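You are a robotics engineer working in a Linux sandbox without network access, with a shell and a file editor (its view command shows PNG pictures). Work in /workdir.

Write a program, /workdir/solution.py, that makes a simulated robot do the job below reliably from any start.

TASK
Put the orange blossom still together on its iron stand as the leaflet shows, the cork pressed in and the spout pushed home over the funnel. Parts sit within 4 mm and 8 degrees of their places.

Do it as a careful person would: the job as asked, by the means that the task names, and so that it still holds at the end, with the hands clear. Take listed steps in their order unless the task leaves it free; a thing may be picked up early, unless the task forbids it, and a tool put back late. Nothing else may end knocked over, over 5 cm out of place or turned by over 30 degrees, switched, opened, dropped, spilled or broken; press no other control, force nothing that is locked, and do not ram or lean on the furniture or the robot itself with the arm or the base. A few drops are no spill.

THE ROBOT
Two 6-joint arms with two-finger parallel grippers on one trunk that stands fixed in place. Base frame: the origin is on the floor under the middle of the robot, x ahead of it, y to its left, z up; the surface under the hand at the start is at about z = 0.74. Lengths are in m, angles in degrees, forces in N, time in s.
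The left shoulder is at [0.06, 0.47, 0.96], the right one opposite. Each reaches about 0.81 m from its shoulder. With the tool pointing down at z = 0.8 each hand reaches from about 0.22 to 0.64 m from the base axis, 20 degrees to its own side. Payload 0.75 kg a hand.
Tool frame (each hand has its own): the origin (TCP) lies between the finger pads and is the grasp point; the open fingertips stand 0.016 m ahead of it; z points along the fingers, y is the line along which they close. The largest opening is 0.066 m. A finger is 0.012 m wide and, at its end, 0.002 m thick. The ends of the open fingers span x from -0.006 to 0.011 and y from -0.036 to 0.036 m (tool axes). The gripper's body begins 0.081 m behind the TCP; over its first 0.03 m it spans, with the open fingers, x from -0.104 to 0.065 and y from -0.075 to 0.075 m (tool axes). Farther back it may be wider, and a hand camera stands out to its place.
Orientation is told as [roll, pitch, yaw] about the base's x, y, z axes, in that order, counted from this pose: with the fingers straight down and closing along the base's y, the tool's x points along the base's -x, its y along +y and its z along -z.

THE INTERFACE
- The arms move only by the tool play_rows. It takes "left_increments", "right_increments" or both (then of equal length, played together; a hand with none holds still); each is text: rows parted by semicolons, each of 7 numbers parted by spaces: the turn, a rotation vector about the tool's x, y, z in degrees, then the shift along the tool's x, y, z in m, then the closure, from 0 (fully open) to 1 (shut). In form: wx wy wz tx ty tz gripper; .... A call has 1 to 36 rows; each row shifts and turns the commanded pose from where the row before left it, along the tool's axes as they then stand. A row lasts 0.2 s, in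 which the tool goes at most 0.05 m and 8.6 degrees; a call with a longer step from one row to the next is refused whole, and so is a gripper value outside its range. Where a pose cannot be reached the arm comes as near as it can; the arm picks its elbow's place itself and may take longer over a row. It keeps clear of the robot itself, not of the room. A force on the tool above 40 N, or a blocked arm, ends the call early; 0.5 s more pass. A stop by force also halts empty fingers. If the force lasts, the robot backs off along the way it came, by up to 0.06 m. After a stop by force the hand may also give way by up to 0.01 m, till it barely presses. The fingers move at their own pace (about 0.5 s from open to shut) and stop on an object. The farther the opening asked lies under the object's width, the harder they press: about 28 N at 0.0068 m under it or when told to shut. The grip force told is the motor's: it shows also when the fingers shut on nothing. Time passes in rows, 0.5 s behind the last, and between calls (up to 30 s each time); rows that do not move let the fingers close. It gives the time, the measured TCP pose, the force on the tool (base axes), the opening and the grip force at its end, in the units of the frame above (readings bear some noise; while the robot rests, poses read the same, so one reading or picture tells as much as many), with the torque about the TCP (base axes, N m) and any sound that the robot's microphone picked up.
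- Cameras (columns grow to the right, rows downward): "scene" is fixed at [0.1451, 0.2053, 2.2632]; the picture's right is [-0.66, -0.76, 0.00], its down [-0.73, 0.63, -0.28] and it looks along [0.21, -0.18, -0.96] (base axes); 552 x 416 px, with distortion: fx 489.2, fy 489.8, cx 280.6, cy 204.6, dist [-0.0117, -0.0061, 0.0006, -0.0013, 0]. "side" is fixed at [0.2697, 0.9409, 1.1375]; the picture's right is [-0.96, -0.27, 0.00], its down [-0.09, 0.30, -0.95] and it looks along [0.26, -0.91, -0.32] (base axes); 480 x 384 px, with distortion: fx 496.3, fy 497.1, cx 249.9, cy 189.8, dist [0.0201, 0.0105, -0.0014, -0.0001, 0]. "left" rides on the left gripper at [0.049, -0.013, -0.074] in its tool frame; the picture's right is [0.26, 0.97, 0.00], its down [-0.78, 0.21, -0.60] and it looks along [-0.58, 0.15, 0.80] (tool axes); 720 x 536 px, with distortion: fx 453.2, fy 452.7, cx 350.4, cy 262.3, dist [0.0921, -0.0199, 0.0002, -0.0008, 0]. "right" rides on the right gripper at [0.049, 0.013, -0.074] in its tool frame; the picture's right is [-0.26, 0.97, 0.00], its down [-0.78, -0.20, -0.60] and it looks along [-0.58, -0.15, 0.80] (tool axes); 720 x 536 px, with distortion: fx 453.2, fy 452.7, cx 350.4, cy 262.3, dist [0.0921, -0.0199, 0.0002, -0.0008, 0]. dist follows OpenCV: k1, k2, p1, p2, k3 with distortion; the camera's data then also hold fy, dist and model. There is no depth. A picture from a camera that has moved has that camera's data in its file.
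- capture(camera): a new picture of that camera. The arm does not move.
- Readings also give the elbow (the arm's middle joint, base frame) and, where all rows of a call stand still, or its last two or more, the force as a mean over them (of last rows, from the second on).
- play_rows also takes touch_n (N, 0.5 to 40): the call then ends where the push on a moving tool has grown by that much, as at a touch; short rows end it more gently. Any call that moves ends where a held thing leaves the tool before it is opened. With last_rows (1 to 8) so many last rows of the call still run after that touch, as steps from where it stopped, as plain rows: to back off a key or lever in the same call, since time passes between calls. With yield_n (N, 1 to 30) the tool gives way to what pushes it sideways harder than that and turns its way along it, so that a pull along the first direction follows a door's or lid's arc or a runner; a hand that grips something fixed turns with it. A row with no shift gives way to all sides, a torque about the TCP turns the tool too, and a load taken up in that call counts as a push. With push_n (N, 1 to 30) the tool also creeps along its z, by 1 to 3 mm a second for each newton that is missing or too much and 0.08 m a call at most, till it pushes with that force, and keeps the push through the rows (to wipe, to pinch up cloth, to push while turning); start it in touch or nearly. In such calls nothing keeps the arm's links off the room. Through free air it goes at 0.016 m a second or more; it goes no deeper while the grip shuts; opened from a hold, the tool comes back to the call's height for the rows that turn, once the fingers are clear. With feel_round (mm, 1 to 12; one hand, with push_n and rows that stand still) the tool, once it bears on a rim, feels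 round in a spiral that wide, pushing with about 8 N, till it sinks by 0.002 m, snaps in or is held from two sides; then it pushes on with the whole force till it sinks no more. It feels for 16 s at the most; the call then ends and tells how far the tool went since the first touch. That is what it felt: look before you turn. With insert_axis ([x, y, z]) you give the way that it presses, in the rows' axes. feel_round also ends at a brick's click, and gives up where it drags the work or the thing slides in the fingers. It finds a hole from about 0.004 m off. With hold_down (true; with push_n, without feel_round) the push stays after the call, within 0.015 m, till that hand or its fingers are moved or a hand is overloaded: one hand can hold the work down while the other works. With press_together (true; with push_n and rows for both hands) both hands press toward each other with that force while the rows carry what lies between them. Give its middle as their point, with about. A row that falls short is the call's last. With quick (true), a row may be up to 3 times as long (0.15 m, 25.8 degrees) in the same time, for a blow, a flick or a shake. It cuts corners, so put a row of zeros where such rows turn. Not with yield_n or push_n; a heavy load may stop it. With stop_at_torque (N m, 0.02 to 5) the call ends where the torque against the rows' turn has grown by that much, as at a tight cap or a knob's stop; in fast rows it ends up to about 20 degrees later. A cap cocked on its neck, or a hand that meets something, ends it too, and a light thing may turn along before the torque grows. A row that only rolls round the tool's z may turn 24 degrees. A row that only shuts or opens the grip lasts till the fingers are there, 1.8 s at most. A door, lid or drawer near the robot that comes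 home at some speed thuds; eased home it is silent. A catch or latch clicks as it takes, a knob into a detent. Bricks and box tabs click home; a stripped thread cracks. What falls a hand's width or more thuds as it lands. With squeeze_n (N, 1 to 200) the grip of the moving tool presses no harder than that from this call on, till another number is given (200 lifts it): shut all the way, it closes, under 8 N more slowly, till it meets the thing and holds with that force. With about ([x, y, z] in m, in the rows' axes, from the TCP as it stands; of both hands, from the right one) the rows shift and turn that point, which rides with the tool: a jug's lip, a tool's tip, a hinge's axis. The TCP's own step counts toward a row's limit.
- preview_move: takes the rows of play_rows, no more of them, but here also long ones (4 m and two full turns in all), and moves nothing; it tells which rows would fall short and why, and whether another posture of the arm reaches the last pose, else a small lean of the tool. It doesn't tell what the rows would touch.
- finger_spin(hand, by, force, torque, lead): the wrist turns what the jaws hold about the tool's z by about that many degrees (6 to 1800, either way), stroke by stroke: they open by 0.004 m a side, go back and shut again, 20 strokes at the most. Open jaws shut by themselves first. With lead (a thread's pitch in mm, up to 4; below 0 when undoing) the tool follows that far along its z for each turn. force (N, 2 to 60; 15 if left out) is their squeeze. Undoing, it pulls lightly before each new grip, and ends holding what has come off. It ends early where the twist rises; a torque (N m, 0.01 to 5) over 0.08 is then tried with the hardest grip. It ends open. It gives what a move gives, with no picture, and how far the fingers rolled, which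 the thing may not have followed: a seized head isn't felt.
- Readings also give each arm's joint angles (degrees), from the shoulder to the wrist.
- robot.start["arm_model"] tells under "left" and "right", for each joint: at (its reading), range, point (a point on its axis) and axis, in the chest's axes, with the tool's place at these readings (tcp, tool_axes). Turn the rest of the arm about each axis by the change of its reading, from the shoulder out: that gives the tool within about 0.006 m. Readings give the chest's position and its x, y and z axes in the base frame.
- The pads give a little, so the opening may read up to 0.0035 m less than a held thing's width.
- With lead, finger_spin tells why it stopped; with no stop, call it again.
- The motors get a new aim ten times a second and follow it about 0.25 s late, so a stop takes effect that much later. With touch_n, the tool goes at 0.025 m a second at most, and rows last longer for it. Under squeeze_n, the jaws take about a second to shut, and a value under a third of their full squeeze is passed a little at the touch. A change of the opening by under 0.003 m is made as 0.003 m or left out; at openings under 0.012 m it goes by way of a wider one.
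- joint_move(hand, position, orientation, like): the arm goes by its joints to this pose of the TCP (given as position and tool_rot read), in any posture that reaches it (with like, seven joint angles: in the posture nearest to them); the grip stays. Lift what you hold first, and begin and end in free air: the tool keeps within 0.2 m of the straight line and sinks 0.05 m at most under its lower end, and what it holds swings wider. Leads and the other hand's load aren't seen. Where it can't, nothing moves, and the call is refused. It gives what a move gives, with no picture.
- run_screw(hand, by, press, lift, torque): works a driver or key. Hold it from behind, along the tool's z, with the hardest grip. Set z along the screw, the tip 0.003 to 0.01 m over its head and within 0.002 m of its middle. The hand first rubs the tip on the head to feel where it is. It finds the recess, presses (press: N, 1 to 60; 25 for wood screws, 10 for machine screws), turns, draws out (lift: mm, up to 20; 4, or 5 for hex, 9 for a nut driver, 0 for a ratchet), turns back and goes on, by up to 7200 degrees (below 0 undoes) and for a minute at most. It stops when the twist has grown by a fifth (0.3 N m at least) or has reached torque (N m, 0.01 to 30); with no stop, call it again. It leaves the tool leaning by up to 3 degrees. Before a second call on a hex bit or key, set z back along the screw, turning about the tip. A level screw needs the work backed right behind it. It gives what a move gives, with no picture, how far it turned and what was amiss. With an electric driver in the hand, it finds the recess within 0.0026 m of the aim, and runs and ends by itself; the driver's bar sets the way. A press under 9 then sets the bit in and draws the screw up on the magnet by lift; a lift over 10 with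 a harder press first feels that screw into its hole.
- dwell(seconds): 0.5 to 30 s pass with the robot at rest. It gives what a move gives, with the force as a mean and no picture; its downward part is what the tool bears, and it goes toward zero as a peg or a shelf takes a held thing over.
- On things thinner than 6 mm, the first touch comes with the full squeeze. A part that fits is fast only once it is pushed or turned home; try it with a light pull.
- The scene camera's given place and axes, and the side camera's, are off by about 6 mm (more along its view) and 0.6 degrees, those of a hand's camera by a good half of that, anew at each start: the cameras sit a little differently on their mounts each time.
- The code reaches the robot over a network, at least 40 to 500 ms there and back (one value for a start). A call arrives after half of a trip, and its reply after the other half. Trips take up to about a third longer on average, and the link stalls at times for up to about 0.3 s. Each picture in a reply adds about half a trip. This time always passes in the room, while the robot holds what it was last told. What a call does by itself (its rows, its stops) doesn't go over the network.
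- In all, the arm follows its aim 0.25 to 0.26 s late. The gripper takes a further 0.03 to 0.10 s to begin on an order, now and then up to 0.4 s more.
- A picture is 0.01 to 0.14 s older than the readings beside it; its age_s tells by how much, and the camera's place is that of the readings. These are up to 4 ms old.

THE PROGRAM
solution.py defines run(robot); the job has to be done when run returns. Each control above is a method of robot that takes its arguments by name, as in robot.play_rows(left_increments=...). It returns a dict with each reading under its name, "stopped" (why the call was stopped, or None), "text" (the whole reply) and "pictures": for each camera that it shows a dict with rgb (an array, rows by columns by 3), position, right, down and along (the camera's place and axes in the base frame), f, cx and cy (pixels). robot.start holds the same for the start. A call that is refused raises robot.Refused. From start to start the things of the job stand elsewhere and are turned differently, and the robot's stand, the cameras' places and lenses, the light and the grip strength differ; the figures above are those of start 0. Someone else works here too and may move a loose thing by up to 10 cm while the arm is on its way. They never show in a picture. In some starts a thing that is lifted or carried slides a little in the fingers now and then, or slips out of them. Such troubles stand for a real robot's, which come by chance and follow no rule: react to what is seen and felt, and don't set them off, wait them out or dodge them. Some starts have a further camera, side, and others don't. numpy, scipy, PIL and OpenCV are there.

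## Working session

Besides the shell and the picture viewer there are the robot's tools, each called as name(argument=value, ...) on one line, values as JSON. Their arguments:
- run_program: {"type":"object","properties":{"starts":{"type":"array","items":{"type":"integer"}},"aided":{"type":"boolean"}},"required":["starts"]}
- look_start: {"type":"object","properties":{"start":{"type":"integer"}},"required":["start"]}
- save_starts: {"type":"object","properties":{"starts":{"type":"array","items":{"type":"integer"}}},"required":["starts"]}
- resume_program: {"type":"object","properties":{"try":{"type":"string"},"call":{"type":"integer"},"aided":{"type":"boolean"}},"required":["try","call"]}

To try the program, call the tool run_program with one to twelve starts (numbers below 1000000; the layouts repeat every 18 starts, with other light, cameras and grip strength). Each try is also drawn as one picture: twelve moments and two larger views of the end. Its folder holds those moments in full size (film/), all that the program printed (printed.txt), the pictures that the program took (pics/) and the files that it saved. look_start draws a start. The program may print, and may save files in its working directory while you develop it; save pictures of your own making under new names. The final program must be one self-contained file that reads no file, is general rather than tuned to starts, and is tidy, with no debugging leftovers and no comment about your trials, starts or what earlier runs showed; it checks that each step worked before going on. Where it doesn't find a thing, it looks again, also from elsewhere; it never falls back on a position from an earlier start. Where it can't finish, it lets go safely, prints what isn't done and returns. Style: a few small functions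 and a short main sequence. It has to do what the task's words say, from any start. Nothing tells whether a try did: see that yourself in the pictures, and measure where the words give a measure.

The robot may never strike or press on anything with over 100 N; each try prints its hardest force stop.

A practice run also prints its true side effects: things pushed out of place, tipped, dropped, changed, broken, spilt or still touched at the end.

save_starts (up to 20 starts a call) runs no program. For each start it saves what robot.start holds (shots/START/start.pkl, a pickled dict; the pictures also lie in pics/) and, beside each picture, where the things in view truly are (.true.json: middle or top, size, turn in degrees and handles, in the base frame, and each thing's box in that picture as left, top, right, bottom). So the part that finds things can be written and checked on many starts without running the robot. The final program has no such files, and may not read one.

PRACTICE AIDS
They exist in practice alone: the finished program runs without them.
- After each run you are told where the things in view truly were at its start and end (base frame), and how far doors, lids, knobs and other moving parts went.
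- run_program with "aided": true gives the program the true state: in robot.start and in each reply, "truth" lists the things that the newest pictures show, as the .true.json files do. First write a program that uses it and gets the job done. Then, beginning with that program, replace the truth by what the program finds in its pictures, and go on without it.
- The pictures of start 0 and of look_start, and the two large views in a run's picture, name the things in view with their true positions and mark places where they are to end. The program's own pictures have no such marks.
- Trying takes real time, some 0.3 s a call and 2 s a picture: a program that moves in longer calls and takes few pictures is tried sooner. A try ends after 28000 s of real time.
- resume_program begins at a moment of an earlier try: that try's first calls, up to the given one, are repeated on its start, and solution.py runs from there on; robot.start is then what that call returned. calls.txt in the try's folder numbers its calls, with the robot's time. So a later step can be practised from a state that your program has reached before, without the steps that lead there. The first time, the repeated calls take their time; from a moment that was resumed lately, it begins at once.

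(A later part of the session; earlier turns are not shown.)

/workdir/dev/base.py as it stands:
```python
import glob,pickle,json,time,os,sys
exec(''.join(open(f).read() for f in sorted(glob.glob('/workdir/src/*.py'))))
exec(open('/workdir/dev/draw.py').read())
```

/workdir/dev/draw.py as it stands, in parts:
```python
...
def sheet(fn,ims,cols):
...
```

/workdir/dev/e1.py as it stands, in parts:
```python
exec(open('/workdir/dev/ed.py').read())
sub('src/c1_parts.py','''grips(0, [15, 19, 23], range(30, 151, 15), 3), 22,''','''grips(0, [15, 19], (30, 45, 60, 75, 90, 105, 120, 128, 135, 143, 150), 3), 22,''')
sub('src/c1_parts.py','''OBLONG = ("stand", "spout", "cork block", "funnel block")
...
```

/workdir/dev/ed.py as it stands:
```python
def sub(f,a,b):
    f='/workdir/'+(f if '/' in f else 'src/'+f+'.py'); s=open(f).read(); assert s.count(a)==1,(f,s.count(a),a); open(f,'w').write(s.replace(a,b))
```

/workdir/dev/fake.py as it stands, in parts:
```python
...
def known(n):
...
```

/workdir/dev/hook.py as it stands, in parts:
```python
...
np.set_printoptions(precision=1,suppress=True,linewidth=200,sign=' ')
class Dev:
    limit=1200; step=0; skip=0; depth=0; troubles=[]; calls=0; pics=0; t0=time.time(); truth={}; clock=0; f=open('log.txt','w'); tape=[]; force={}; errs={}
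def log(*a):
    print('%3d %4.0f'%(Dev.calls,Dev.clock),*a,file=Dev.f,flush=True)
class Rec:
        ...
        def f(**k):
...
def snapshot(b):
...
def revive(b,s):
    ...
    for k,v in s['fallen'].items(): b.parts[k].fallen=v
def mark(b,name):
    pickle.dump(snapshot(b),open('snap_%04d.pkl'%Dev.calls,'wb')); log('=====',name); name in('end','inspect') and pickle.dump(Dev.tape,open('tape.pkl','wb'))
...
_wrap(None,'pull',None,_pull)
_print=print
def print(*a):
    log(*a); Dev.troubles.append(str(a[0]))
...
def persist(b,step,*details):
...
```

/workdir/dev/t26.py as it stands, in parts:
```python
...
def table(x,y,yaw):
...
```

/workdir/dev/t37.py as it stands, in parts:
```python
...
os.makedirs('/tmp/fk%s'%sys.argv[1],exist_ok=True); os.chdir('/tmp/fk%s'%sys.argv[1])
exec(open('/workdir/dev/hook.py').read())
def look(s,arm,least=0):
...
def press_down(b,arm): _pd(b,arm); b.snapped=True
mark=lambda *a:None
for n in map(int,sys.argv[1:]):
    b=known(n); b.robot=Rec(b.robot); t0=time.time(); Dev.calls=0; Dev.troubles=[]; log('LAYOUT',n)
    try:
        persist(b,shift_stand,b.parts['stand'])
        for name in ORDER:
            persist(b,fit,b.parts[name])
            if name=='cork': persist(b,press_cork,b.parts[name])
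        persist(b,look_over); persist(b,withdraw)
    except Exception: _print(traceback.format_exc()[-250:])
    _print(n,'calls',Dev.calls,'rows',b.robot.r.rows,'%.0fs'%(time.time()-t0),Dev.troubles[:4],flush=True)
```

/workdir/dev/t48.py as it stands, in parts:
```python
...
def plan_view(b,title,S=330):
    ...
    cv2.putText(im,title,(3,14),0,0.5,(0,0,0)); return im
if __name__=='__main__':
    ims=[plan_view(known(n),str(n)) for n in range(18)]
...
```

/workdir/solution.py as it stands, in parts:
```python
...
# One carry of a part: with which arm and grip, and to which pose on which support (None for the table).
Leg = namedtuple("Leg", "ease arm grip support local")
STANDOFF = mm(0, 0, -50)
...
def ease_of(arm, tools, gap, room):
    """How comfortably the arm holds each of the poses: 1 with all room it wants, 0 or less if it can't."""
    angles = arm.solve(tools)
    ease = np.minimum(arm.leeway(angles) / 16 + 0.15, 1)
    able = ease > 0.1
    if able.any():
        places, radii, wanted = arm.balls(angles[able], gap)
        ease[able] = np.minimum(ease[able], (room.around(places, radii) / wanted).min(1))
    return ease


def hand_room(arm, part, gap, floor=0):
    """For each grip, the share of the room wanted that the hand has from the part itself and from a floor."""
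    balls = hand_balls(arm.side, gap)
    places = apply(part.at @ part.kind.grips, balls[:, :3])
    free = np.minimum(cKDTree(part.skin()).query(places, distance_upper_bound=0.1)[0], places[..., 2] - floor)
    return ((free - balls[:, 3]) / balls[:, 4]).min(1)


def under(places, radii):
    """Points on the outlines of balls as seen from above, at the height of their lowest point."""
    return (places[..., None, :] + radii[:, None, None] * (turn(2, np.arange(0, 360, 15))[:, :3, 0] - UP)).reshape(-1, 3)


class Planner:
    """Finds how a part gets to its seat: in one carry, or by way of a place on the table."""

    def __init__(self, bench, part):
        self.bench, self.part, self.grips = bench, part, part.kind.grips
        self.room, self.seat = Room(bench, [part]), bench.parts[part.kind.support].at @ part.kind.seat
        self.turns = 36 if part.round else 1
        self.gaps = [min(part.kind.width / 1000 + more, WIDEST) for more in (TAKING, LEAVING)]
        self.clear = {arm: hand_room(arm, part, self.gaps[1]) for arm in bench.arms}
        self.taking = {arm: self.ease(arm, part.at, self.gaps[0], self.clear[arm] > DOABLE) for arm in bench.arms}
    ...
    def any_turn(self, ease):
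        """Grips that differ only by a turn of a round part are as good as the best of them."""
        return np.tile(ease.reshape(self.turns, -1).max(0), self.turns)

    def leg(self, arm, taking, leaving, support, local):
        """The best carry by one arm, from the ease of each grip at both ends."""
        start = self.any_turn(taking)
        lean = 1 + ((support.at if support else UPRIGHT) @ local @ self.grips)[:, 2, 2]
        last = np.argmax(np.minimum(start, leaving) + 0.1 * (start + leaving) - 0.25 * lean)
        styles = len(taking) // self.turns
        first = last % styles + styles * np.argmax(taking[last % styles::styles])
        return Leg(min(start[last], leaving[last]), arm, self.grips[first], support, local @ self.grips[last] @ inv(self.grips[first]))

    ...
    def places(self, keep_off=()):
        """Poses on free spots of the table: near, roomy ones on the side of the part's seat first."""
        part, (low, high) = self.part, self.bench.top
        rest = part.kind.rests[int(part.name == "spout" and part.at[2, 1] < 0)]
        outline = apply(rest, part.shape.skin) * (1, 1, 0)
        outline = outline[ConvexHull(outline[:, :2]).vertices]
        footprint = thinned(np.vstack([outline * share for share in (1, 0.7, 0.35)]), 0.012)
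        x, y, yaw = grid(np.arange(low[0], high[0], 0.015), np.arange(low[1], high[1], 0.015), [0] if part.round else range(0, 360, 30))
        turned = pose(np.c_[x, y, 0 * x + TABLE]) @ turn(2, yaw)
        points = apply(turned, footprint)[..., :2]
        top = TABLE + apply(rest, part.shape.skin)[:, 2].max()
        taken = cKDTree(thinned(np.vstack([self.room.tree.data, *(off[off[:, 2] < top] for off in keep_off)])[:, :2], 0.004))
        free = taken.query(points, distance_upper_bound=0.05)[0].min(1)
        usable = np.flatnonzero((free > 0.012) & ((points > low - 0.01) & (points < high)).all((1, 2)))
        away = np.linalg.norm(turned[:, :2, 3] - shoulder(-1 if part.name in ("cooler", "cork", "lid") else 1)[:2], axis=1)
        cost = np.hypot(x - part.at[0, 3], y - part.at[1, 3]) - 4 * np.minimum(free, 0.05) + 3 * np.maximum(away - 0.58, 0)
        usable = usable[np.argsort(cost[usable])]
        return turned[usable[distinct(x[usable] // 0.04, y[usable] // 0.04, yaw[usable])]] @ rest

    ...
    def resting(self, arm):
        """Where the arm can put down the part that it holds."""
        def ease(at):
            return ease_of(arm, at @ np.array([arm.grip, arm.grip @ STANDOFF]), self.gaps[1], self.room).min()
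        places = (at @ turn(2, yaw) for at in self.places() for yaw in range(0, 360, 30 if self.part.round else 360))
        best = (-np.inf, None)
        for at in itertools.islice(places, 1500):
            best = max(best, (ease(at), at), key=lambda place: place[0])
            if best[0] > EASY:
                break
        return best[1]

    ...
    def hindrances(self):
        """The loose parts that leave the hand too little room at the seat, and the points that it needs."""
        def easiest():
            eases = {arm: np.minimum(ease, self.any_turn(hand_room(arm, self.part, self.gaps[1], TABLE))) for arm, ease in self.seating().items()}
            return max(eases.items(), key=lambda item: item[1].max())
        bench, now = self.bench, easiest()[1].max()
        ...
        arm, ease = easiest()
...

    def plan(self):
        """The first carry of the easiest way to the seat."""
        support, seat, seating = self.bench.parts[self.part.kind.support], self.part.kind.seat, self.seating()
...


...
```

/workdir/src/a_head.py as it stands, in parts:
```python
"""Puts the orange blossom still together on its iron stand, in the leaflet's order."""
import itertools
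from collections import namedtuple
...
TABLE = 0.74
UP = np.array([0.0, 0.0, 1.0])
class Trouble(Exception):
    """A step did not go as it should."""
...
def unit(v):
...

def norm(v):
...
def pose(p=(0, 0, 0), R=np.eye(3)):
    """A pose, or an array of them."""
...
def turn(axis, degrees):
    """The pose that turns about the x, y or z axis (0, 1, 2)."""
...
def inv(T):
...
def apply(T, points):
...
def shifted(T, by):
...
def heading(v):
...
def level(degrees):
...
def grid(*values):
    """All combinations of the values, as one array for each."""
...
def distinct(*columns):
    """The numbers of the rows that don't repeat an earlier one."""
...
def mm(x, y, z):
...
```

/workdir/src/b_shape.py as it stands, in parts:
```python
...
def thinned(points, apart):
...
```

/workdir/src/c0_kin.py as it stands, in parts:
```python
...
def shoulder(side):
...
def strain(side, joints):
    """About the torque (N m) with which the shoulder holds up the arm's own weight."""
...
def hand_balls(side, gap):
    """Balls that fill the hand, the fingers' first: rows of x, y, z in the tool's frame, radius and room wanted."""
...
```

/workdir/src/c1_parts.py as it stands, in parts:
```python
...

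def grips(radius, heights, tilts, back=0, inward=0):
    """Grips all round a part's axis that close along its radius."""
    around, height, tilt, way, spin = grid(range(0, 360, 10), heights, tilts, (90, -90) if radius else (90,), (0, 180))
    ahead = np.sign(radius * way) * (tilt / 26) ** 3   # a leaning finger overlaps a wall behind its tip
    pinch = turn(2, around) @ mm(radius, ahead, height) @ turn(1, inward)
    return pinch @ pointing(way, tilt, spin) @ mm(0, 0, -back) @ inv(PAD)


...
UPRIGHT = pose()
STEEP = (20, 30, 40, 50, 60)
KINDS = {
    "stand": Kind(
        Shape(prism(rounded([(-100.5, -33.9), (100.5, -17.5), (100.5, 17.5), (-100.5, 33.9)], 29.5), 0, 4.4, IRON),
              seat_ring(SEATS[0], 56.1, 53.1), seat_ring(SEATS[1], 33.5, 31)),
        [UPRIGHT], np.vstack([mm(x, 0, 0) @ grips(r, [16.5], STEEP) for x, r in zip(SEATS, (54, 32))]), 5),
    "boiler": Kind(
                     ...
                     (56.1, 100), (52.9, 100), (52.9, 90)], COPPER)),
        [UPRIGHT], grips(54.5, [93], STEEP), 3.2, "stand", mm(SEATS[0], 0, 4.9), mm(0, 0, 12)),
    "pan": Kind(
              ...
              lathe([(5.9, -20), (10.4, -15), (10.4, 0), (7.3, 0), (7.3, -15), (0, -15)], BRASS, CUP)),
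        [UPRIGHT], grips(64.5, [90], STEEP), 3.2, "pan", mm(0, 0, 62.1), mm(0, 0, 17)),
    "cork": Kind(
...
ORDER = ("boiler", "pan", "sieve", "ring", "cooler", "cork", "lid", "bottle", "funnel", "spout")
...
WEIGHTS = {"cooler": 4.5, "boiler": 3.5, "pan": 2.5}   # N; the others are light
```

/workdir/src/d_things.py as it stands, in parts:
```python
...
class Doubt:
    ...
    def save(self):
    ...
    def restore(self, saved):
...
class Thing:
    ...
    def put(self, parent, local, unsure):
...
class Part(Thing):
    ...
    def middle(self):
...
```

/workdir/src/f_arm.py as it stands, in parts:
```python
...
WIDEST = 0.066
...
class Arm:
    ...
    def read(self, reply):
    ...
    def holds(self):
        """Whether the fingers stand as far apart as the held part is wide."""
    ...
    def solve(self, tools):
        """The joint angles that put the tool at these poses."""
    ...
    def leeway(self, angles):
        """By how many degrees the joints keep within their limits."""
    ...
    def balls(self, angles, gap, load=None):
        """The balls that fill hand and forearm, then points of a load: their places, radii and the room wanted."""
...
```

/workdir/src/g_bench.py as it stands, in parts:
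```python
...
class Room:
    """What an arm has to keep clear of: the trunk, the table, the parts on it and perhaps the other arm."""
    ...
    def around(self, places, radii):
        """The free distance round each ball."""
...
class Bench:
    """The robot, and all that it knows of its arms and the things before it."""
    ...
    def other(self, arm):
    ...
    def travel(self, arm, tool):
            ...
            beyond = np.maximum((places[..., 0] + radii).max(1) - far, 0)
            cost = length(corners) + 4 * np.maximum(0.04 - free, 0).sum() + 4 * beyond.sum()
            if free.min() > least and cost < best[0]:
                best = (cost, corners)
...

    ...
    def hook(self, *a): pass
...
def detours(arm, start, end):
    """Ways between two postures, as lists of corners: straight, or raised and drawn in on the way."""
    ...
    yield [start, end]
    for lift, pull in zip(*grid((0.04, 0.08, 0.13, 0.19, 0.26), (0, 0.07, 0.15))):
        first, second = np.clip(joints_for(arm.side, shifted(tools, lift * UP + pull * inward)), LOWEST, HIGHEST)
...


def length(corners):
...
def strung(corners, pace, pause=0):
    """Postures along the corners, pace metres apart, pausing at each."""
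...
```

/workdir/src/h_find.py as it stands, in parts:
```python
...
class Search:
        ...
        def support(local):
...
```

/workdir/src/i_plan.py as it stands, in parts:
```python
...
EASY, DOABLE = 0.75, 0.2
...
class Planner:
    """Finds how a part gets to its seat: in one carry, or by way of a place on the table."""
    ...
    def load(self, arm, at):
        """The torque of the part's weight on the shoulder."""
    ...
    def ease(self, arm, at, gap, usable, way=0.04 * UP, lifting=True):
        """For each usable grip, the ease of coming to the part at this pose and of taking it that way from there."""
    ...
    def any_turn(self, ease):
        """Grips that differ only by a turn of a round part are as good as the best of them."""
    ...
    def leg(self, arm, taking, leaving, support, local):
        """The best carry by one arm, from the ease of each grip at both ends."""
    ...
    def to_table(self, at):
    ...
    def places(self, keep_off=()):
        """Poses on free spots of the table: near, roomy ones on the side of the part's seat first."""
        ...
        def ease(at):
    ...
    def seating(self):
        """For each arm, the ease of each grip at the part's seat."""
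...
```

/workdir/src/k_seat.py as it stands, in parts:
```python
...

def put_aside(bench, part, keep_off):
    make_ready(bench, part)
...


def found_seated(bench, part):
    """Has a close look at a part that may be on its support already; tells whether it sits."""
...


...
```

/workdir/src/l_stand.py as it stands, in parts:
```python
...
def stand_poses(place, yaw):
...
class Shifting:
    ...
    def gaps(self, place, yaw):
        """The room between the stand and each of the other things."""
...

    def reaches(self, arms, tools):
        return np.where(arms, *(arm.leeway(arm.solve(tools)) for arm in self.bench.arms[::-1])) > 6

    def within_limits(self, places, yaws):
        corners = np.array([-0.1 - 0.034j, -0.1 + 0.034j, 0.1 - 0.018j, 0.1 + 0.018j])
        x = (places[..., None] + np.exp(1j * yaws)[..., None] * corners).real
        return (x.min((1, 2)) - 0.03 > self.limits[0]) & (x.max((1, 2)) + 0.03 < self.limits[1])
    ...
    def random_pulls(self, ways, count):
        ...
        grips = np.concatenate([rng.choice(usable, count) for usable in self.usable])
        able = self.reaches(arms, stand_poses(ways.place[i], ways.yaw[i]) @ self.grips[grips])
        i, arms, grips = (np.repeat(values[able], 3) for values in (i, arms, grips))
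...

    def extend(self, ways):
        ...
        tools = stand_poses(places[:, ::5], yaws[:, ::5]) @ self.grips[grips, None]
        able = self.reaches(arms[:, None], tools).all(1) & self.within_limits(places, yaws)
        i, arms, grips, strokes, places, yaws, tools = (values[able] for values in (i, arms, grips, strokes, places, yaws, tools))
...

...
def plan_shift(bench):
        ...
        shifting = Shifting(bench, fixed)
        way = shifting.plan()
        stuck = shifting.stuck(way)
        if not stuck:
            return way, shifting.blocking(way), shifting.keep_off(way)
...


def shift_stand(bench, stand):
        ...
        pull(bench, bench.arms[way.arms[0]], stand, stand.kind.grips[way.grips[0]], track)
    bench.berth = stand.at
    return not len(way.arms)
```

```bash
cd /workdir; python3 - <<'E'
exec(open('/workdir/dev/ed.py').read())
sub('dev/hook.py',"    print('%3d %4.0f'%","    _print('%3d %4.0f'%")
sub('dev/hook.py',"_print=print\n","")
sub('dev/hook.py',"class Dev:","_print=print\nclass Dev:")
E
export OMP_NUM_THREADS=1; (timeout 560 python3 dev/t37.py 1 3 7 0 2 4 5 6 8 > /tmp/a.txt 2>&1 &  timeout 560 python3 dev/t37.py 9 10 11 12 13 14 15 16 17 > /tmp/b.txt 2>&1; wait); cat /tmp/a.txt /tmp/b.txt
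```

```text
t call last):
  File "/workdir/dev/t37.py", line 21, in <module>
    persist(b,fit,b.parts[name])
    ~~~~~~~^^^^^^^^^^^^^^^^^^^^^
  File "<string>", line 115, in persist
  File "<string>", line 2055, in persist
Failure: no hand can carry the cooler

1 calls 238 rows 1895 52s ['Trying again: no hand can carry the cooler.', 'Trying again: no hand can carry the cooler.', 'Trying again: no hand can carry the cooler.', 'Trying again: no hand can carry the cooler.']
3 calls 364 rows 3582 72s []
7 calls 334 rows 3134 74s []
nt call last):
  File "/workdir/dev/t37.py", line 21, in <module>
    persist(b,fit,b.parts[name])
    ~~~~~~~^^^^^^^^^^^^^^^^^^^^^
  File "<string>", line 115, in persist
  File "<string>", line 2055, in persist
Failure: no hand can carry the spout

0 calls 337 rows 3044 97s ["Trying again: a pose is out of the right arm's reach.", 'Trying again: no hand can carry the spout.', 'Trying again: no hand can carry the spout.', 'Trying again: no hand can carry the spout.']
2 calls 355 rows 3226 70s []
4 calls 399 rows 3697 80s ['Trying again: the right arm has no free way.']
5 calls 366 rows 3352 71s ['Trying again: the right arm has no free way.']
9 calls 438 rows 3766 68s ["Trying again: a pose is out of the left arm's reach."]
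10 calls 337 rows 3165 60s ['Trying again: the right arm has no free way.']
11 calls 303 rows 2809 50s []
12 calls 428 rows 3996 96s ['Trying again: the left arm has no free way.']
13 calls 290 rows 2834 48s []
nt call last):
  File "/workdir/dev/t37.py", line 21, in <module>
    persist(b,fit,b.parts[name])
    ~~~~~~~^^^^^^^^^^^^^^^^^^^^^
  File "<string>", line 115, in persist
  File "<string>", line 2055, in persist
Failure: no hand can carry the spout

14 calls 413 rows 3562 99s ['Trying again: no hand can carry the spout.', 'Trying again: no hand can carry the spout.', 'Trying again: no hand can carry the spout.', 'Trying again: no hand can carry the spout.']
15 calls 306 rows 3102 61s []
16 calls 342 rows 3278 69s []
```

```bash
cd /workdir; cat /tmp/fk1/log.txt /tmp/fk9/log.txt | grep -v " go \|offset\|grip\|SITS" | awk '/LAYOUT/{n=$4} {print n, $0}' | grep -B3 "Trying" | grep -v "^--" | cut -c1-150 | awk '{k=$1" "$4" "$5" "$6" "$7" "$8" "$9} c[k]++<2' | head -70
```

```text
1 197    0 LEG ring left ease 1.00 to pan tilt 20 az 0 -> tilt 20 az -22
1 214    0 STEP fit cooler
1 217    0 LEG cooler right ease -0.67 to pan tilt 30 az -116 -> tilt 30 az -42
1 217    0 Trying again: no hand can carry the cooler.
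1 222    0 LEG cooler right ease -0.64 to pan tilt 20 az -156 -> tilt 20 az -82
1 222    0 Trying again: no hand can carry the cooler.
1 227    0 LEG cooler right ease -0.64 to pan tilt 30 az -166 -> tilt 30 az -92
1 236    0 LEG cooler right ease -0.67 to pan tilt 30 az -116 -> tilt 30 az -42
0  34    0 STEP put_aside spout
0  36    0 LEG spout right ease 1.00 to [ 463.2 -185.3] tilt 10 az 76 -> tilt 10 az 60
0  50    0 LEG pull stand right [606. -96.] -112 [502.  -32.1] -176
0  56    0 Trying again: a pose is out of the right arm's reach.
0 308    0 LEG funnel left ease 1.00 to bottle tilt 10 az -90 -> tilt 10 az -132
0 326    0 STEP fit spout
0 328    0 LEG spout right ease 0.07 to cooler tilt 10 az 60 -> tilt 90 az -2
0 328    0 Trying again: no hand can carry the spout.
0 329    0 LEG spout right ease 0.07 to cooler tilt 10 az 60 -> tilt 90 az -2
0 329    0 Trying again: no hand can carry the spout.
4 200    0 LEG cooler right ease 0.64 to pan tilt 20 az 0 -> tilt 20 az 84
4 218    0 STEP fit cork
4 220    0 LEG cork right ease 0.76 to cooler tilt 52 az -40 -> tilt 128 az 74
4 227    0 Trying again: the right arm has no free way.
5 185    0 LEG cooler right ease 0.49 to pan tilt 20 az -84 -> tilt 20 az 3
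5 203    0 STEP fit cork
5 205    0 LEG cork right ease 0.48 to cooler tilt 52 az -90 -> tilt 128 az 93
5 212    0 Trying again: the right arm has no free way.
9  33    0 STEP put_aside spout
9  35    0 LEG spout left ease 1.00 to [ 332.  224.] tilt 0 az 110 -> tilt 0 az 180
9  49    0 LEG pull stand left [ 536.   64.] -95 [ 425.3   96.4] -16
9  57    0 Trying again: a pose is out of the left arm's reach.
10 153    0 LEG cooler right ease 0.62 to pan tilt 20 az 95 -> tilt 20 az 94
10 171    0 STEP fit cork
10 173    0 LEG cork right ease 0.41 to cooler tilt 52 az -70 -> tilt 128 az 84
10 180    0 Trying again: the right arm has no free way.
12 399    0 STEP fit spout
12 401    0 LEG spout left ease 0.47 to cooler tilt 20 az -120 -> tilt 90 az -24
12 423    0 STEP g
12 423    0 Trying again: the left arm has no free way.
14 382    0 LEG funnel left ease 0.42 to bottle tilt 50 az -50 -> tilt 50 az -120
14 402    0 STEP fit spout
14 404    0 LEG spout right ease 0.09 to cooler tilt 20 az 150 -> tilt 90 az 10
14 404    0 Trying again: no hand can carry the spout.
14 405    0 LEG spout right ease 0.09 to cooler tilt 20 az 150 -> tilt 90 az 10
14 405    0 Trying again: no hand can carry the spout.
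17  18    0 STEP put_aside ring
17  19    0 LEG ring left ease 1.00 to [ 537.6  300. ] tilt 20 az 88 -> tilt 20 az 60
17  33    0 LEG pull stand right [504. -19.] -93 [ 423.9   49.8] -163
17  41    0 Trying again: a pose is out of the right arm's reach.
17  49    0 LEG pull stand right [ 495.6    0.9] -107 [ 436.3   57.2] -166
17  71    0 LEG pull stand left [ 436.3   57.2] -166 [454.2 -11.4] 139
17  92    0 LEG pull stand left [454.2 -11.4] 139 [ 490.5   47.9] 85
17 101    0 Trying again: a pose is out of the left arm's reach.
```

```bash
cd /workdir; python3 - <<'E'
exec(open('/workdir/dev/ed.py').read())
sub('dev/t37.py',"mark=lambda *a:None\n","""mark=lambda *a:None
_pr=print
def print(*a):
    _pr(*a)
    if len(Dev.troubles)<4: pickle.dump(snapshot(b),open('/tmp/fs_%d_%d.pkl'%(n,len(Dev.troubles)),'wb'))
    if len(Dev.troubles)>3: raise SystemError
_tr=Bench.travel
def travel(s,arm,tool):
    pickle.dump((arm.name,tool),open('/tmp/ft_%d_%d.pkl'%(n,len(Dev.troubles)+1),'wb')); _tr(s,arm,tool)
Bench.travel=travel
""")
E
cat > dev/fs.py <<'E'
exec(open('/workdir/dev/t48.py').read().split("if __name__")[0])
exec(open('/workdir/dev/hook.py').read().split('def mark')[0].replace("f=open('log.txt','w')","f=None"))
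def state(n,k):
    b=known(n); revive(b,pickle.load(open('/tmp/fs_%d_%d.pkl'%(n,k),'rb'))); return b
E
export OMP_NUM_THREADS=1; (timeout 560 python3 dev/t37.py 1 0 4 > /tmp/a.txt 2>&1 &  timeout 560 python3 dev/t37.py 14 12 10 > /tmp/b.txt 2>&1; wait); grep calls /tmp/a.txt /tmp/b.txt | cut -c1-100
cat > dev/t52.py <<'E'
exec(open('/workdir/dev/fs.py').read())
ims=[plan_view(state(n,k),'%d %d'%(n,k),480) for n,k in((1,1),(0,2),(14,1),(4,1),(10,1),(12,1))]
sheet('v/m.png',ims,2)
E
python3 dev/t52.py
```

```text
/tmp/a.txt:1 calls 232 rows 1842 35s ['Trying again: no hand can carry the cooler.', 'Trying again: 
/tmp/a.txt:0 calls 331 rows 2989 70s ["Trying again: a pose is out of the right arm's reach.", 'Tryi
/tmp/a.txt:4 calls 399 rows 3682 86s ['Trying again: the right arm has no free way.']
/tmp/b.txt:14 calls 407 rows 3528 83s ['Trying again: no hand can carry the spout.', 'Trying again: 
/tmp/b.txt:12 calls 428 rows 3998 100s ['Trying again: the left arm has no free way.']
/tmp/b.txt:10 calls 336 rows 3141 60s ['Trying again: the right arm has no free way.']
```

View /workdir/v/m.png

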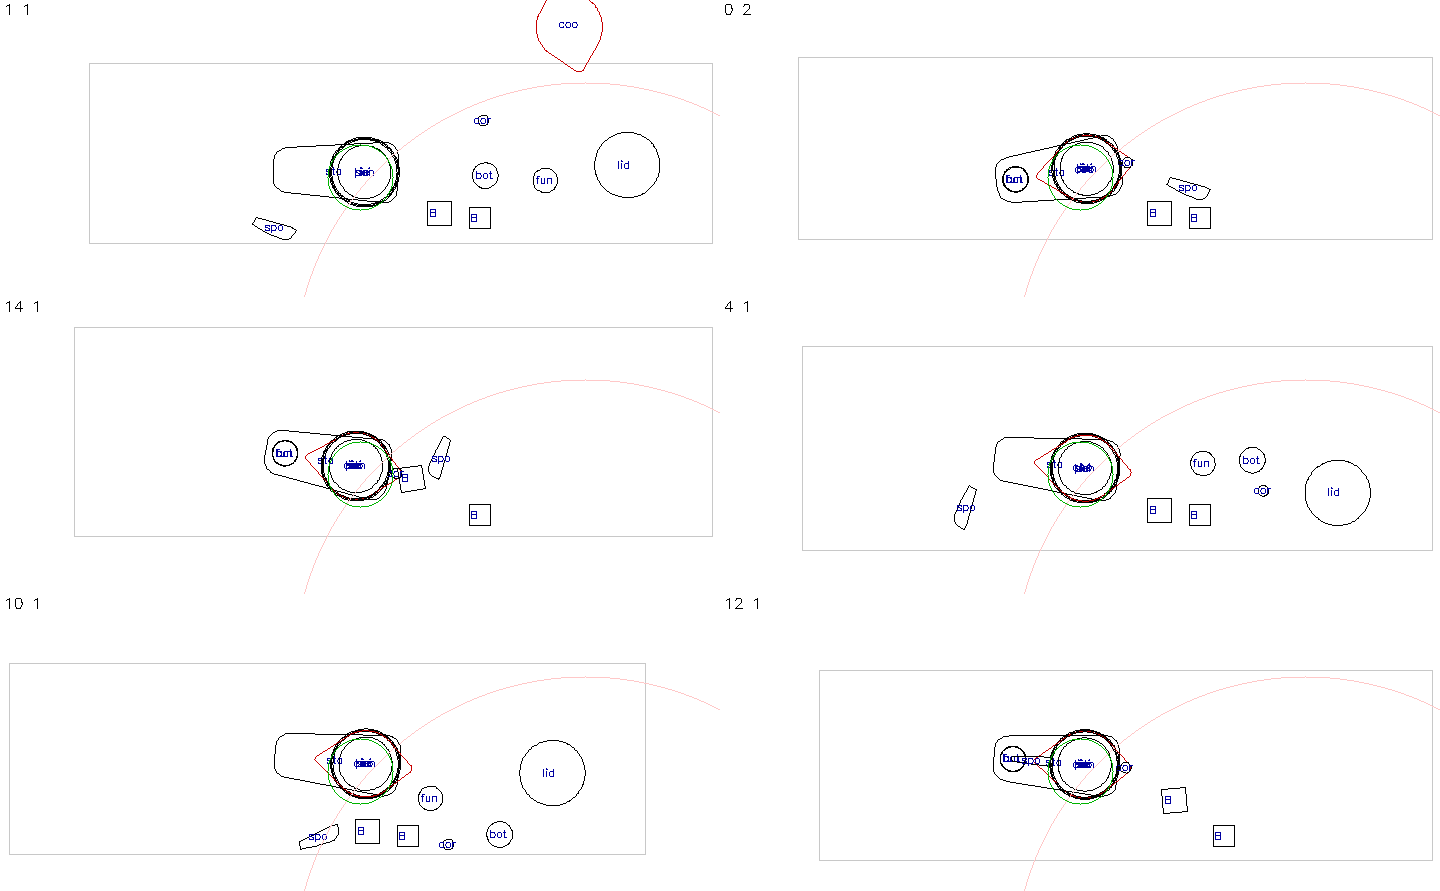

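```bash
cd /workdir; cat > dev/t53.py <<'E'
exec(open('/workdir/dev/fs.py').read())
np.set_printoptions(precision=2)
b=state(1,1); p=b.parts['cooler']; pl=Planner(b,p); arm=b.arms[1]
start=pl.ease(arm,p.at,pl.gaps[0],pl.clear[arm]>DOABLE,lifting=False); print('start',start.max(),(start>0.1).sum(),[e.max() for e in pl.taking.values()])
for far in (0.06,0.1,0.14,0.18):
    at=shifted(p.at,far*level(heading(shoulder(-1)-p.middle()))); print(far,pl.ease(arm,at,pl.gaps[1],start>0.1).max(),pl.ease(arm,at,pl.gaps[1],pl.clear[arm]>DOABLE).max())
for n,k in((0,2),(14,1)):
    b=state(n,k); p=b.parts['spout']; pl=Planner(b,p); seating=pl.seating(); P=pl.places(); print(n,'taking',[e.max() for e in pl.taking.values()],'seating',[e.max() for e in seating.values()],len(P))
    out=[]
    for i,at in enumerate(P):
        if abs(at[1,3])>0.25: continue
        first=pl.to_table(at)
        if first.ease>0.1:
            second=max(pl.leg(arm,pl.ease(arm,at,pl.gaps[0],pl.any_turn(ease)>DOABLE),ease,b.parts['cooler'],p.kind.seat).ease for arm,ease in seating.items())
            out.append((min(first.ease,second),i,first.ease,second,*at[:2,3],heading(at[:3,0])))
    print(np.array(sorted(out)[::-1][:6]))
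for n in(4,10,12):
    b=state(n,1); name,tool=pickle.load(open('/tmp/ft_%d_1.pkl'%n,'rb')); arm=b.arms[name=='right']; s,e=arm.joints.angles,arm.solve(tool); print(n,name,s,e,tool[:3,3],arm.held and arm.held.name)
    room=Room(b,[arm.held],b.other(arm)); load=None if arm.held is None else apply(inv(arm.grip),thinned(arm.held.shape.skin,0.02)); res=[]
    print('ends',room.around(*arm.balls(np.array([s,e]),arm.gap,load)[:2]).min(1)*1000)
    for c in detours(arm,s,e):
        pl_,r,_=arm.balls(strung(c,0.015),arm.gap,load); f=room.around(pl_,r); i,j=np.unravel_index(f.argmin(),f.shape); res.append((f.min()*1000,len(c),i/len(f),j,*pl_[i,j]))
    print(np.array(sorted(res)[::-1][:4]))
E
OMP_NUM_THREADS=1 python3 dev/t53.py
```

```text
start 0.04346274747548948 0 [np.float64(-1.0), np.float64(-0.6431292203737367)]
0.06 -1.0 0.31607811118223694
0.1 -1.0 0.6474652464778061
0.14 -1.0 0.6474652464778061
0.18 -1.0 0.6555448832170465
0 taking [np.float64(-0.6431292203737367), np.float64(0.8684874285428412)] seating [np.float64(1.0), np.float64(0.3518032941237902)] 2608
[[   0.1  1456.      0.87    0.1     0.49   -0.25 -120.  ]
 [   0.09 1360.      0.18    0.09    0.58   -0.16   30.  ]
 [   0.09 1597.      0.36    0.09    0.61   -0.24   30.  ]
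 [   0.08  988.      0.35    0.08    0.52   -0.16  180.  ]
 [   0.07 1208.      0.87    0.07    0.55   -0.23  150.  ]
 [   0.06 1353.      0.87    0.06    0.53   -0.23 -150.  ]]
14 taking [np.float64(-0.6431292203737367), np.float64(0.8685517046011318)] seating [np.float64(1.0), np.float64(0.09119039683120053)] 3238
[[   0.28  448.      0.87    0.28    0.41   -0.17  120.  ]
 [   0.1    37.      0.65    0.1     0.37   -0.05  -90.  ]
 [   0.1    36.      0.41    0.1     0.35    0.05   30.  ]
 [   0.09  650.      0.61    0.09    0.43   -0.15  120.  ]
 [   0.08  504.      0.13    0.08    0.42   -0.07 -120.  ]
 [   0.08  906.      0.87    0.08    0.41   -0.2   120.  ]]
4 right [ 37.73  29.77 127.63 -83.93  50.75 151.  ] [  30.5    42.88  100.62  146.99   98.78   24.28] [ 0.47 -0.1   1.02] cork
ends [ 30.21  13.46]
[[10.36  4.    0.39 18.    0.16 -0.37  0.9 ]
 [10.01  3.    0.96 34.    0.47 -0.12  0.98]
 [ 8.69  3.    0.95 34.    0.46 -0.12  0.98]
 [ 7.93  3.    0.42 88.    0.2  -0.23  0.83]]
10 right [ 65.38  48.    84.46 -33.61  89.89 148.79] [  27.68   45.67   94.04  138.28  100.68   33.1 ] [ 0.48 -0.1   1.02] cork
ends [ 22.28  13.5 ]
[[ 8.38  3.    0.93 79.    0.47 -0.14  0.95]
 [ 6.9   4.    0.05 72.    0.22 -0.13  0.91]
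 [ 5.15  4.    0.93 79.    0.47 -0.14  0.95]
 [ 0.64  3.    0.3  88.    0.19 -0.12  0.87]]
12 left [  54.85   29.25  123.02 -146.49   66.33 -104.89] [ 17.25  41.26  46.62  35.87  97.32 -86.91] [ 0.53  0.2   1.  ] None
ends [ 22.71  86.83]
[[ 10.72   4.     0.02  83.     0.24   0.2    0.94]
 [ 10.72   3.     0.02  83.     0.24   0.2    0.94]
 [  9.08   3.     0.03  18.     0.48   0.14   0.92]
 [  8.99   4.     0.02  83.     0.24   0.21   0.94]]
```

```bash
cd /workdir; cat > dev/t54.py <<'E'
exec(open('/workdir/dev/fs.py').read())
np.set_printoptions(precision=2)
b=state(1,1); p=b.parts['cooler']; arm=b.arms[1]
for name,r,hs in(('cooler',64.5,(90,93,96)),('boiler',54.5,(93,95))):
  for h in hs:
    p=b.parts[name]; p.kind=p.kind._replace(grips=grips(r,[h],STEEP)); pl=Planner(b,p); c=pl.clear[arm].reshape(36,5,4)
    start=pl.ease(arm,p.at,pl.gaps[0],pl.clear[arm]>DOABLE,lifting=False).reshape(36,5,4)
    print(name,h,'clear',np.median(c,0).ravel(),'start',start.max((0,2)))
p=b.parts['pan']; print(np.median(Planner(b,p).clear[arm].reshape(36,4,4),0).ravel())
p=b.parts['bottle']; print(np.median(Planner(b,p).clear[arm].reshape(36,8,2),0).ravel())
E
OMP_NUM_THREADS=1 python3 dev/t54.py
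```

```text
cooler 90 clear [ 0.62  0.42  0.63  0.42  0.4   0.32  0.4   0.3   0.17 -0.1   0.17 -0.13  0.03 -0.1   0.03 -0.1  -0.09 -0.05 -0.09 -0.05] start [-0.64 -0.04  0.04 -1.   -1.  ]
cooler 93 clear [ 0.85  0.68  0.85  0.68  0.5   0.28  0.51  0.27  0.41  0.11  0.42  0.1  -0.03 -0.11 -0.03 -0.11  0.   -0.13  0.   -0.13] start [-0.64 -0.07  0.43 -1.   -1.  ]
cooler 96 clear [ 0.85  0.82  0.85  0.81  0.76  0.5   0.77  0.49  0.43  0.28  0.43  0.26  0.15 -0.09  0.16 -0.1  -0.1  -0.1  -0.09 -0.1 ] start [-0.64 -0.11  0.45 -1.   -1.  ]
boiler 93 clear [ 0.81  0.71  0.8   0.73  0.82  0.65  0.81  0.65  0.48  0.18  0.48  0.18  0.31 -0.04  0.31 -0.04 -0.01 -0.11 -0.02 -0.12] start [ 0.1   0.09  0.03 -0.16 -1.  ]
boiler 95 clear [ 0.92  0.81  0.91  0.82  0.79  0.71  0.78  0.72  0.68  0.35  0.67  0.35  0.41  0.12  0.42  0.12  0.03 -0.16  0.02 -0.17] start [ 0.12  0.1   0.04 -0.15 -1.  ]
[ 1.08  1.08  1.08  1.08  0.92  0.88  0.93  0.88  0.81  0.65  0.81  0.65  0.72  0.61  0.72  0.62]
[ 1.57  1.46  1.53  1.42  1.43  1.41  1.42  1.41  1.39  1.39  1.33  1.34  1.32  1.33  1.34  1.35]
```

```bash
cd /workdir; python3 - <<'E'
exec(open('/workdir/dev/ed.py').read())
sub('c1_parts','def grips(radius, heights, tilts, back=0, inward=0):\n    """Grips all round a part\'s axis that close along its radius."""',
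 'def grips(radius, heights, tilts, back=0, inward=0, rise=0):\n    """Grips all round a part\'s axis that close along its radius, and rise by so many mm for each degree of tilt."""')
sub('c1_parts','mm(radius, ahead, height) @ turn(1, inward)','mm(radius, ahead, height + rise * tilt) @ turn(1, inward)')
sub('c1_parts','grips(54.5, [93], STEEP)','grips(54.5, [91], STEEP, rise=0.1)')
sub('c1_parts','grips(64.5, [90], STEEP)','grips(64.5, [86], STEEP, rise=0.2)')
sub('g_bench','''            cost = length(corners) + 4 * np.maximum(0.04 - free, 0).sum() + 4 * beyond.sum()
            if free.min() > least and cost < best[0]:''','''            cost = length(corners) + 4 * (np.maximum(0.04 - free, 0) + beyond).sum() + 200 * max(least - free.min(), 0)
            if free.min() > least - 0.006 and cost < best[0]:''')
sub('g_bench','grid((0.04, 0.08, 0.13, 0.19, 0.26), (0, 0.07, 0.15))','grid((0, 0.04, 0.08, 0.13, 0.19, 0.26), (0, 0.07, 0.15))')
sub('l_stand','''    def reaches(self, arms, tools):
        return np.where(arms, *(arm.leeway(arm.solve(tools)) for arm in self.bench.arms[::-1])) > 6
''','''    def reaches(self, arms, tools):
        """Whether each arm gets through its row of poses, with no joint swinging round on the way."""
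        left, right = self.bench.arms
        angles = np.where(arms[:, None, None], right.solve(tools), left.solve(tools))
        return (left.leeway(angles) > 6).all(1) & (abs(np.diff(angles, axis=1)) < 60).all((1, 2))
''')
sub('l_stand','self.reaches(arms, stand_poses(ways.place[i], ways.yaw[i]) @ self.grips[grips])','self.reaches(arms, (stand_poses(ways.place[i], ways.yaw[i]) @ self.grips[grips])[:, None])')
sub('l_stand','self.reaches(arms[:, None], tools).all(1)','self.reaches(arms, tools)')
sub('l_stand','''        way = shifting.plan()
''','''        way = shifting.plan()
        bench.berth = stand_poses(way.place, way.yaw)
''')
sub('l_stand','''    bench.berth = stand.at
''','')
E
cat > src/i_plan.py <<'E'


# ---------------------------------------------------------------- choosing grips

# One carry of a part: with which arm and grip, and to which pose on which support (None for the table).
Leg = namedtuple("Leg", "ease arm grip support local", defaults=[None] * 4)
STANDOFF = mm(0, 0, -50)
TAKING, LEAVING = 0.028, 0.012   # how much wider than a part the fingers come, and at least go
EASY, DOABLE = 0.75, 0.2
DETOUR = 0.3                     # the ease that is lost by putting a part down on its way
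STRONGEST = 12.2                 # N m that a shoulder holds


def easiest(legs):
    return max(legs, key=lambda leg: leg.ease)


def ease_of(arm, tools, gap, room, load=0):
    """How comfortably the arm holds each of the poses: 1 with all room it wants, 0 or less if it can't."""
    angles = arm.solve(tools)
    ease = np.minimum(arm.leeway(angles) / 16 + 0.15, 1)
    if load:
        ease = np.minimum(ease, (STRONGEST - strain(arm.side, angles) - load) / 0.8)
    able = ease > 0.1
    if able.any():
        places, radii, wanted = arm.balls(angles[able], gap)
        ease[able] = np.minimum(ease[able], (room.around(places, radii) / wanted).min(1))
    return ease


def hand_room(arm, part, gap, floor=0):
    """For each grip, the share of the room wanted that the hand has from the part itself and from a floor."""
    balls = hand_balls(arm.side, gap)
    places = apply(part.at @ part.kind.grips, balls[:, :3])
    free = np.minimum(cKDTree(part.skin()).query(places, distance_upper_bound=0.1)[0], places[..., 2] - floor)
    return ((free - balls[:, 3]) / balls[:, 4]).min(1)


def under(places, radii):
    """Points on the outlines of balls as seen from above, at the height of their lowest point."""
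    outline = turn(2, np.arange(0, 360, 15))[:, :3, 0] - UP
    return (places[..., None, :] + radii[:, None, None] * outline).reshape(-1, 3)


def loose_parts(bench):
    return [bench.parts[name] for name in ORDER if bench.parts[name].parent is None]


class Planner:
    """Finds how a part gets to its seat: in one carry, or by way of a place on the table."""

    def __init__(self, bench, part, skip=()):
        self.bench, self.part, self.grips, self.support = bench, part, part.kind.grips, bench.parts[part.kind.support]
        self.room, self.seat = Room(bench, [part, *skip]), self.support.at @ part.kind.seat
        self.turns, self.weight = 36 if part.round else 1, WEIGHTS.get(part.name, 0)
        self.wide, self.narrow = np.minimum(part.kind.width / 1000 + np.array([TAKING, LEAVING]), WIDEST)
        self.clear = {arm: hand_room(arm, part, (self.wide + self.narrow) / 2) for arm in bench.arms}
        entry = self.seat[:3, :3] @ part.kind.entry[:3, 3]
        self.taking = {arm: self.ease(arm, part.at, self.wide) for arm in bench.arms}
        self.seating = {arm: self.ease(arm, self.seat, self.narrow, way=entry + 0.03 * unit(entry)) for arm in bench.arms}

    def load(self, arm, at):
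        """The torque of the part's weight on the shoulder."""
        return self.weight * norm((at[:3, 3] - shoulder(arm.side))[:2])

    def ease(self, arm, at, gap, usable=True, way=0.04 * UP, lifting=True):
        """For each usable grip, the ease of coming to the part at this pose and of taking it that way from there."""
        ease = np.where(usable & (self.clear[arm] > DOABLE), np.minimum(self.clear[arm], 1), -1.0)
        for shift, back in ((0.0015 * UP, UPRIGHT), (0, STANDOFF), (way, UPRIGHT)):
            left = ease > 0.1
            if left.any():
                tools = shifted(at, shift) @ self.grips[left] @ back
                ease[left] = np.minimum(ease[left], ease_of(arm, tools, gap, self.room, lifting * self.load(arm, at)))
        return ease

    def any_turn(self, ease):
        """Grips that differ only by a turn of a round part are as good as the best of them."""
        return np.tile(ease.reshape(self.turns, -1).max(0), self.turns)

    def leg(self, arm, taking, leaving, support, local):
        """The best carry by one arm, from the ease of each grip at both ends."""
        start, whim = self.any_turn(taking), 1 + 0.2 * self.bench.whim(len(taking))
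        lean = 1 + self.grips[:, :3, 2] @ local[2, :3]
        last = np.argmax(np.minimum(start, leaving) * whim + 0.1 * (start + leaving) - 0.25 * lean)
        styles = len(taking) // self.turns
        first = last % styles + styles * np.argmax((taking * whim)[last % styles::styles])
        grip = self.grips[first]
        return Leg(min(taking[first], leaving[last]), arm, grip, support, local @ self.grips[last] @ inv(grip))

    def to_table(self, at):
        """The best carry to a pose on the table."""
        return easiest(self.leg(arm, ease, self.ease(arm, at, self.narrow, self.any_turn(ease) > DOABLE), None, at)
                       for arm, ease in self.taking.items())

    def to_seat(self, at):
        """The best carry from a pose to the seat."""
        return easiest(self.leg(arm, self.ease(arm, at, self.wide, self.any_turn(ease) > DOABLE), ease,
                                self.support, self.part.kind.seat) for arm, ease in self.seating.items())

    def places(self, keep_off=()):
        """Poses on free spots of the table: near, roomy ones on the side of the part's seat first."""
        part, (low, high) = self.part, self.bench.top
        rest = part.kind.rests[int(part.name == "spout" and part.at[2, 1] < 0)]
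        skin = apply(rest, part.shape.skin)
        outline = skin[ConvexHull(skin[:, :2]).vertices] * (1, 1, 0)
        footprint = thinned(np.vstack([outline * share for share in (1, 0.7, 0.35)]), 0.012)
        x, y, yaw = grid(*(np.arange(a, b, 0.015) for a, b in zip(low, high)), range(0, 360, 360 if part.round else 30))
        turned = pose(np.c_[x, y, 0 * x + TABLE]) @ turn(2, yaw)
        points = apply(turned, footprint)[..., :2]
        taken = np.vstack([self.room.tree.data, *(off[off[:, 2] < TABLE + skin[:, 2].max()] for off in keep_off)])
        free = cKDTree(thinned(taken[:, :2], 0.004)).query(points, distance_upper_bound=0.05)[0].min(1)
        usable = np.flatnonzero((free > 0.012) & ((points > low + 0.005) & (points < high)).all((1, 2)))
        side = -1 if part.name in ("cooler", "cork", "lid") else 1
        away = np.linalg.norm(turned[:, :2, 3] - shoulder(side)[:2], axis=1)
        cost = np.hypot(x - part.at[0, 3], y - part.at[1, 3]) - 4 * np.minimum(free, 0.05) + 3 * np.maximum(away - 0.56, 0)
        usable = usable[np.argsort(cost[usable] + 0.03 * self.bench.whim(len(usable)))]
        return turned[usable[distinct(x[usable] // 0.04, y[usable] // 0.04, yaw[usable])]] @ rest

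    def staging(self, worth, keep_off=()):
        """The carry to the first place that is easy to get to and worth enough, else to the best one."""
        best = Leg(-1)
        enough = min(EASY, *(0.9 * max(ease.max() for ease in end.values()) for end in (self.taking, self.seating)))
        for count, at in enumerate(self.places(keep_off)):
            leg = self.to_table(at)
            if leg.ease > max(best.ease, 0):
                best = easiest([best, leg._replace(ease=min(leg.ease, worth(at)))])
            if best.ease >= max(enough - count / 4000, DOABLE):
                break
        return best

    def plan(self):
        """The first carry of the easiest way to the seat."""
        direct = self.to_seat(self.part.at)
        if direct.ease > np.clip(max(ease.max() for ease in self.taking.values()) - DETOUR, DOABLE, 0.35):
            return direct
        staged = self.staging(lambda at: self.to_seat(at).ease)
        return staged if staged.ease > direct.ease + (DETOUR if direct.ease > DOABLE else 0.05) else direct

    def foresight(self):
        """The planner for the time when the stand is in place, and all earlier parts are on it."""
        bench, before = self.bench, self.bench.doubt.save()
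        bench.parts["stand"].local = bench.berth
        for name in ORDER[:ORDER.index(self.part.name)]:
            bench.parts[name].put(bench.parts[KINDS[name].support], KINDS[name].seat, 0)
        later = Planner(bench, self.part, loose_parts(bench))
        bench.doubt.restore(before)
        return later

    def aside(self, keep_off=()):
        """The carry to a spot from where the part can go on to its seat later, or at least to the other hand now."""
        later, now = self.foresight(), copy.copy(self)
        now.seating = self.seating = later.seating
        return self.staging(lambda at: max(later.to_seat(at).ease, now.to_seat(at).ease - DETOUR, DOABLE + 0.01), keep_off)

    def resting(self, arm):
        """Where the arm can put down the part that it holds."""
        def ease(at):
            tools = at @ np.array([arm.grip, arm.grip @ STANDOFF])
            return ease_of(arm, tools, self.narrow, self.room, self.load(arm, at)).min()
        places = (at @ turn(2, yaw) for at in self.places() for yaw in range(0, 360, 30 if self.part.round else 360))
        best = Leg(0)
        for at in places:
            best = easiest([best, Leg(ease(at), local=at)])
            if best.ease > EASY:
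                break
        if best.local is None:
            raise Trouble(f"there is no room to put the {self.part.name} down")
        return best.local

    def roomiest(self):
        """Of the grips that also fit on the table, the one that is easiest at the seat."""
        legs = []
        for arm, ease in self.seating.items():
            ease = np.minimum(ease, self.any_turn(hand_room(arm, self.part, self.wide, TABLE)))
            legs.append(Leg(ease.max(), arm, self.grips[ease.argmax()]))
        return easiest(legs)

    def hindrances(self):
        """The loose parts that leave the hand too little room at the seat, and the points that it needs."""
        loose = [part for part in loose_parts(self.bench) if part is not self.part]
        ease, arm, grip, *_ = Planner(self.bench, self.part, loose).roomiest()
        places, radii, wanted = arm.balls(arm.solve(self.seat @ grip @ np.array([UPRIGHT, STANDOFF])), self.narrow)
        near = [part for part in loose if ((cKDTree(part.skin()).query(places)[0] - radii) / wanted).min() < 0.7]
        return near if self.roomiest().ease < 0.6 * ease else [], [under(places, radii + wanted)]

    def drag(self):
        """The pull that brings the part near enough to lift it, unless it is: arm, grip, track and parts in the way."""
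        part, arm = self.part, self.bench.arms[int(self.part.at[1, 3] < 0)]
        start = self.ease(arm, part.at, self.wide, lifting=False)
        if max(ease.max() for ease in self.taking.values()) >= min(0.4, 0.7 * start.max()):
            return None
        others = [other for other in self.bench.parts.values() if other is not part]
        pins, best = (part.at @ self.grips)[:, :3, 3] - part.at[:3, 3], (-np.inf, None)
        for far, off in zip(*grid(np.arange(0.04, 0.19, 0.02), range(-60, 61, 15))):
            way = level(heading(shoulder(arm.side) - part.middle()) + off)
            track = shifted(part.at, np.outer(np.linspace(0, far, 7), way))
            lane = cKDTree(apply(track[1:], thinned(part.shape.skin, 0.008)).reshape(-1, 3))
            swept = [other for other in others if lane.query(other.skin(), distance_upper_bound=0.02)[0].min() < 0.014]
            if set(swept) <= set(loose_parts(self.bench)):
                end = np.minimum(self.ease(arm, track[3], self.narrow, start > 0.1, lifting=False),
                                 self.ease(arm, track[-1], self.narrow, start > 0.1))
                merit = start + np.minimum(end, EASY) + 3 * pins @ way - DETOUR * len(swept) - far
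                merit[end < DOABLE] = -np.inf
                if merit.max() > best[0]:
                    best = (merit.max(), (arm, self.grips[merit.argmax()], track, swept))
        return best[1]
E
python3 - <<'E'
exec(open('/workdir/dev/ed.py').read())
sub('a_head','import itertools','import copy\nimport itertools')
sub('k_seat','''def found_seated(''','''def sort_out(bench, part):
    """While the still isn't yet in the way, moves a part to where one hand can later take it to its seat."""
    ease = Planner(bench, part).foresight().to_seat(part.at).ease
    if ease > 0.35 or Planner(bench, part).aside().ease < ease + 0.15:
        return True
    return not put_aside(bench, part)


def found_seated(''')
sub('k_seat','def put_aside(bench, part, keep_off):','def put_aside(bench, part, keep_off=()):')
sub('m_main','''    for name in ORDER:
        steps.append(''','''    steps += [(f"laying out the {name}", sort_out, bench.parts[name]) for name in ("cork", "bottle", "funnel", "spout")]
    for name in ORDER:
        steps.append(''')
sub('dev/t37.py',"        for name in ORDER:\n","        for name in('cork','bottle','funnel','spout'): persist(b,sort_out,b.parts[name])\n        for name in ORDER:\n")
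E
export OMP_NUM_THREADS=1; (timeout 570 python3 dev/t37.py 1 0 4 3 7 2 5 6 8 > /tmp/a.txt 2>&1 &  timeout 570 python3 dev/t37.py 14 12 10 9 17 11 13 15 16 > /tmp/b.txt 2>&1; wait); cat /tmp/a.txt /tmp/b.txt | cut -c1-200
```

```text
1 calls 395 rows 3531 116s []
0 calls 385 rows 3371 118s []
4 calls 379 rows 3291 97s []
3 calls 362 rows 3411 115s []
14 calls 436 rows 3689 182s []
12 calls 382 rows 3461 130s []
10 calls 316 rows 2781 76s []
9 calls 392 rows 3405 130s []
```

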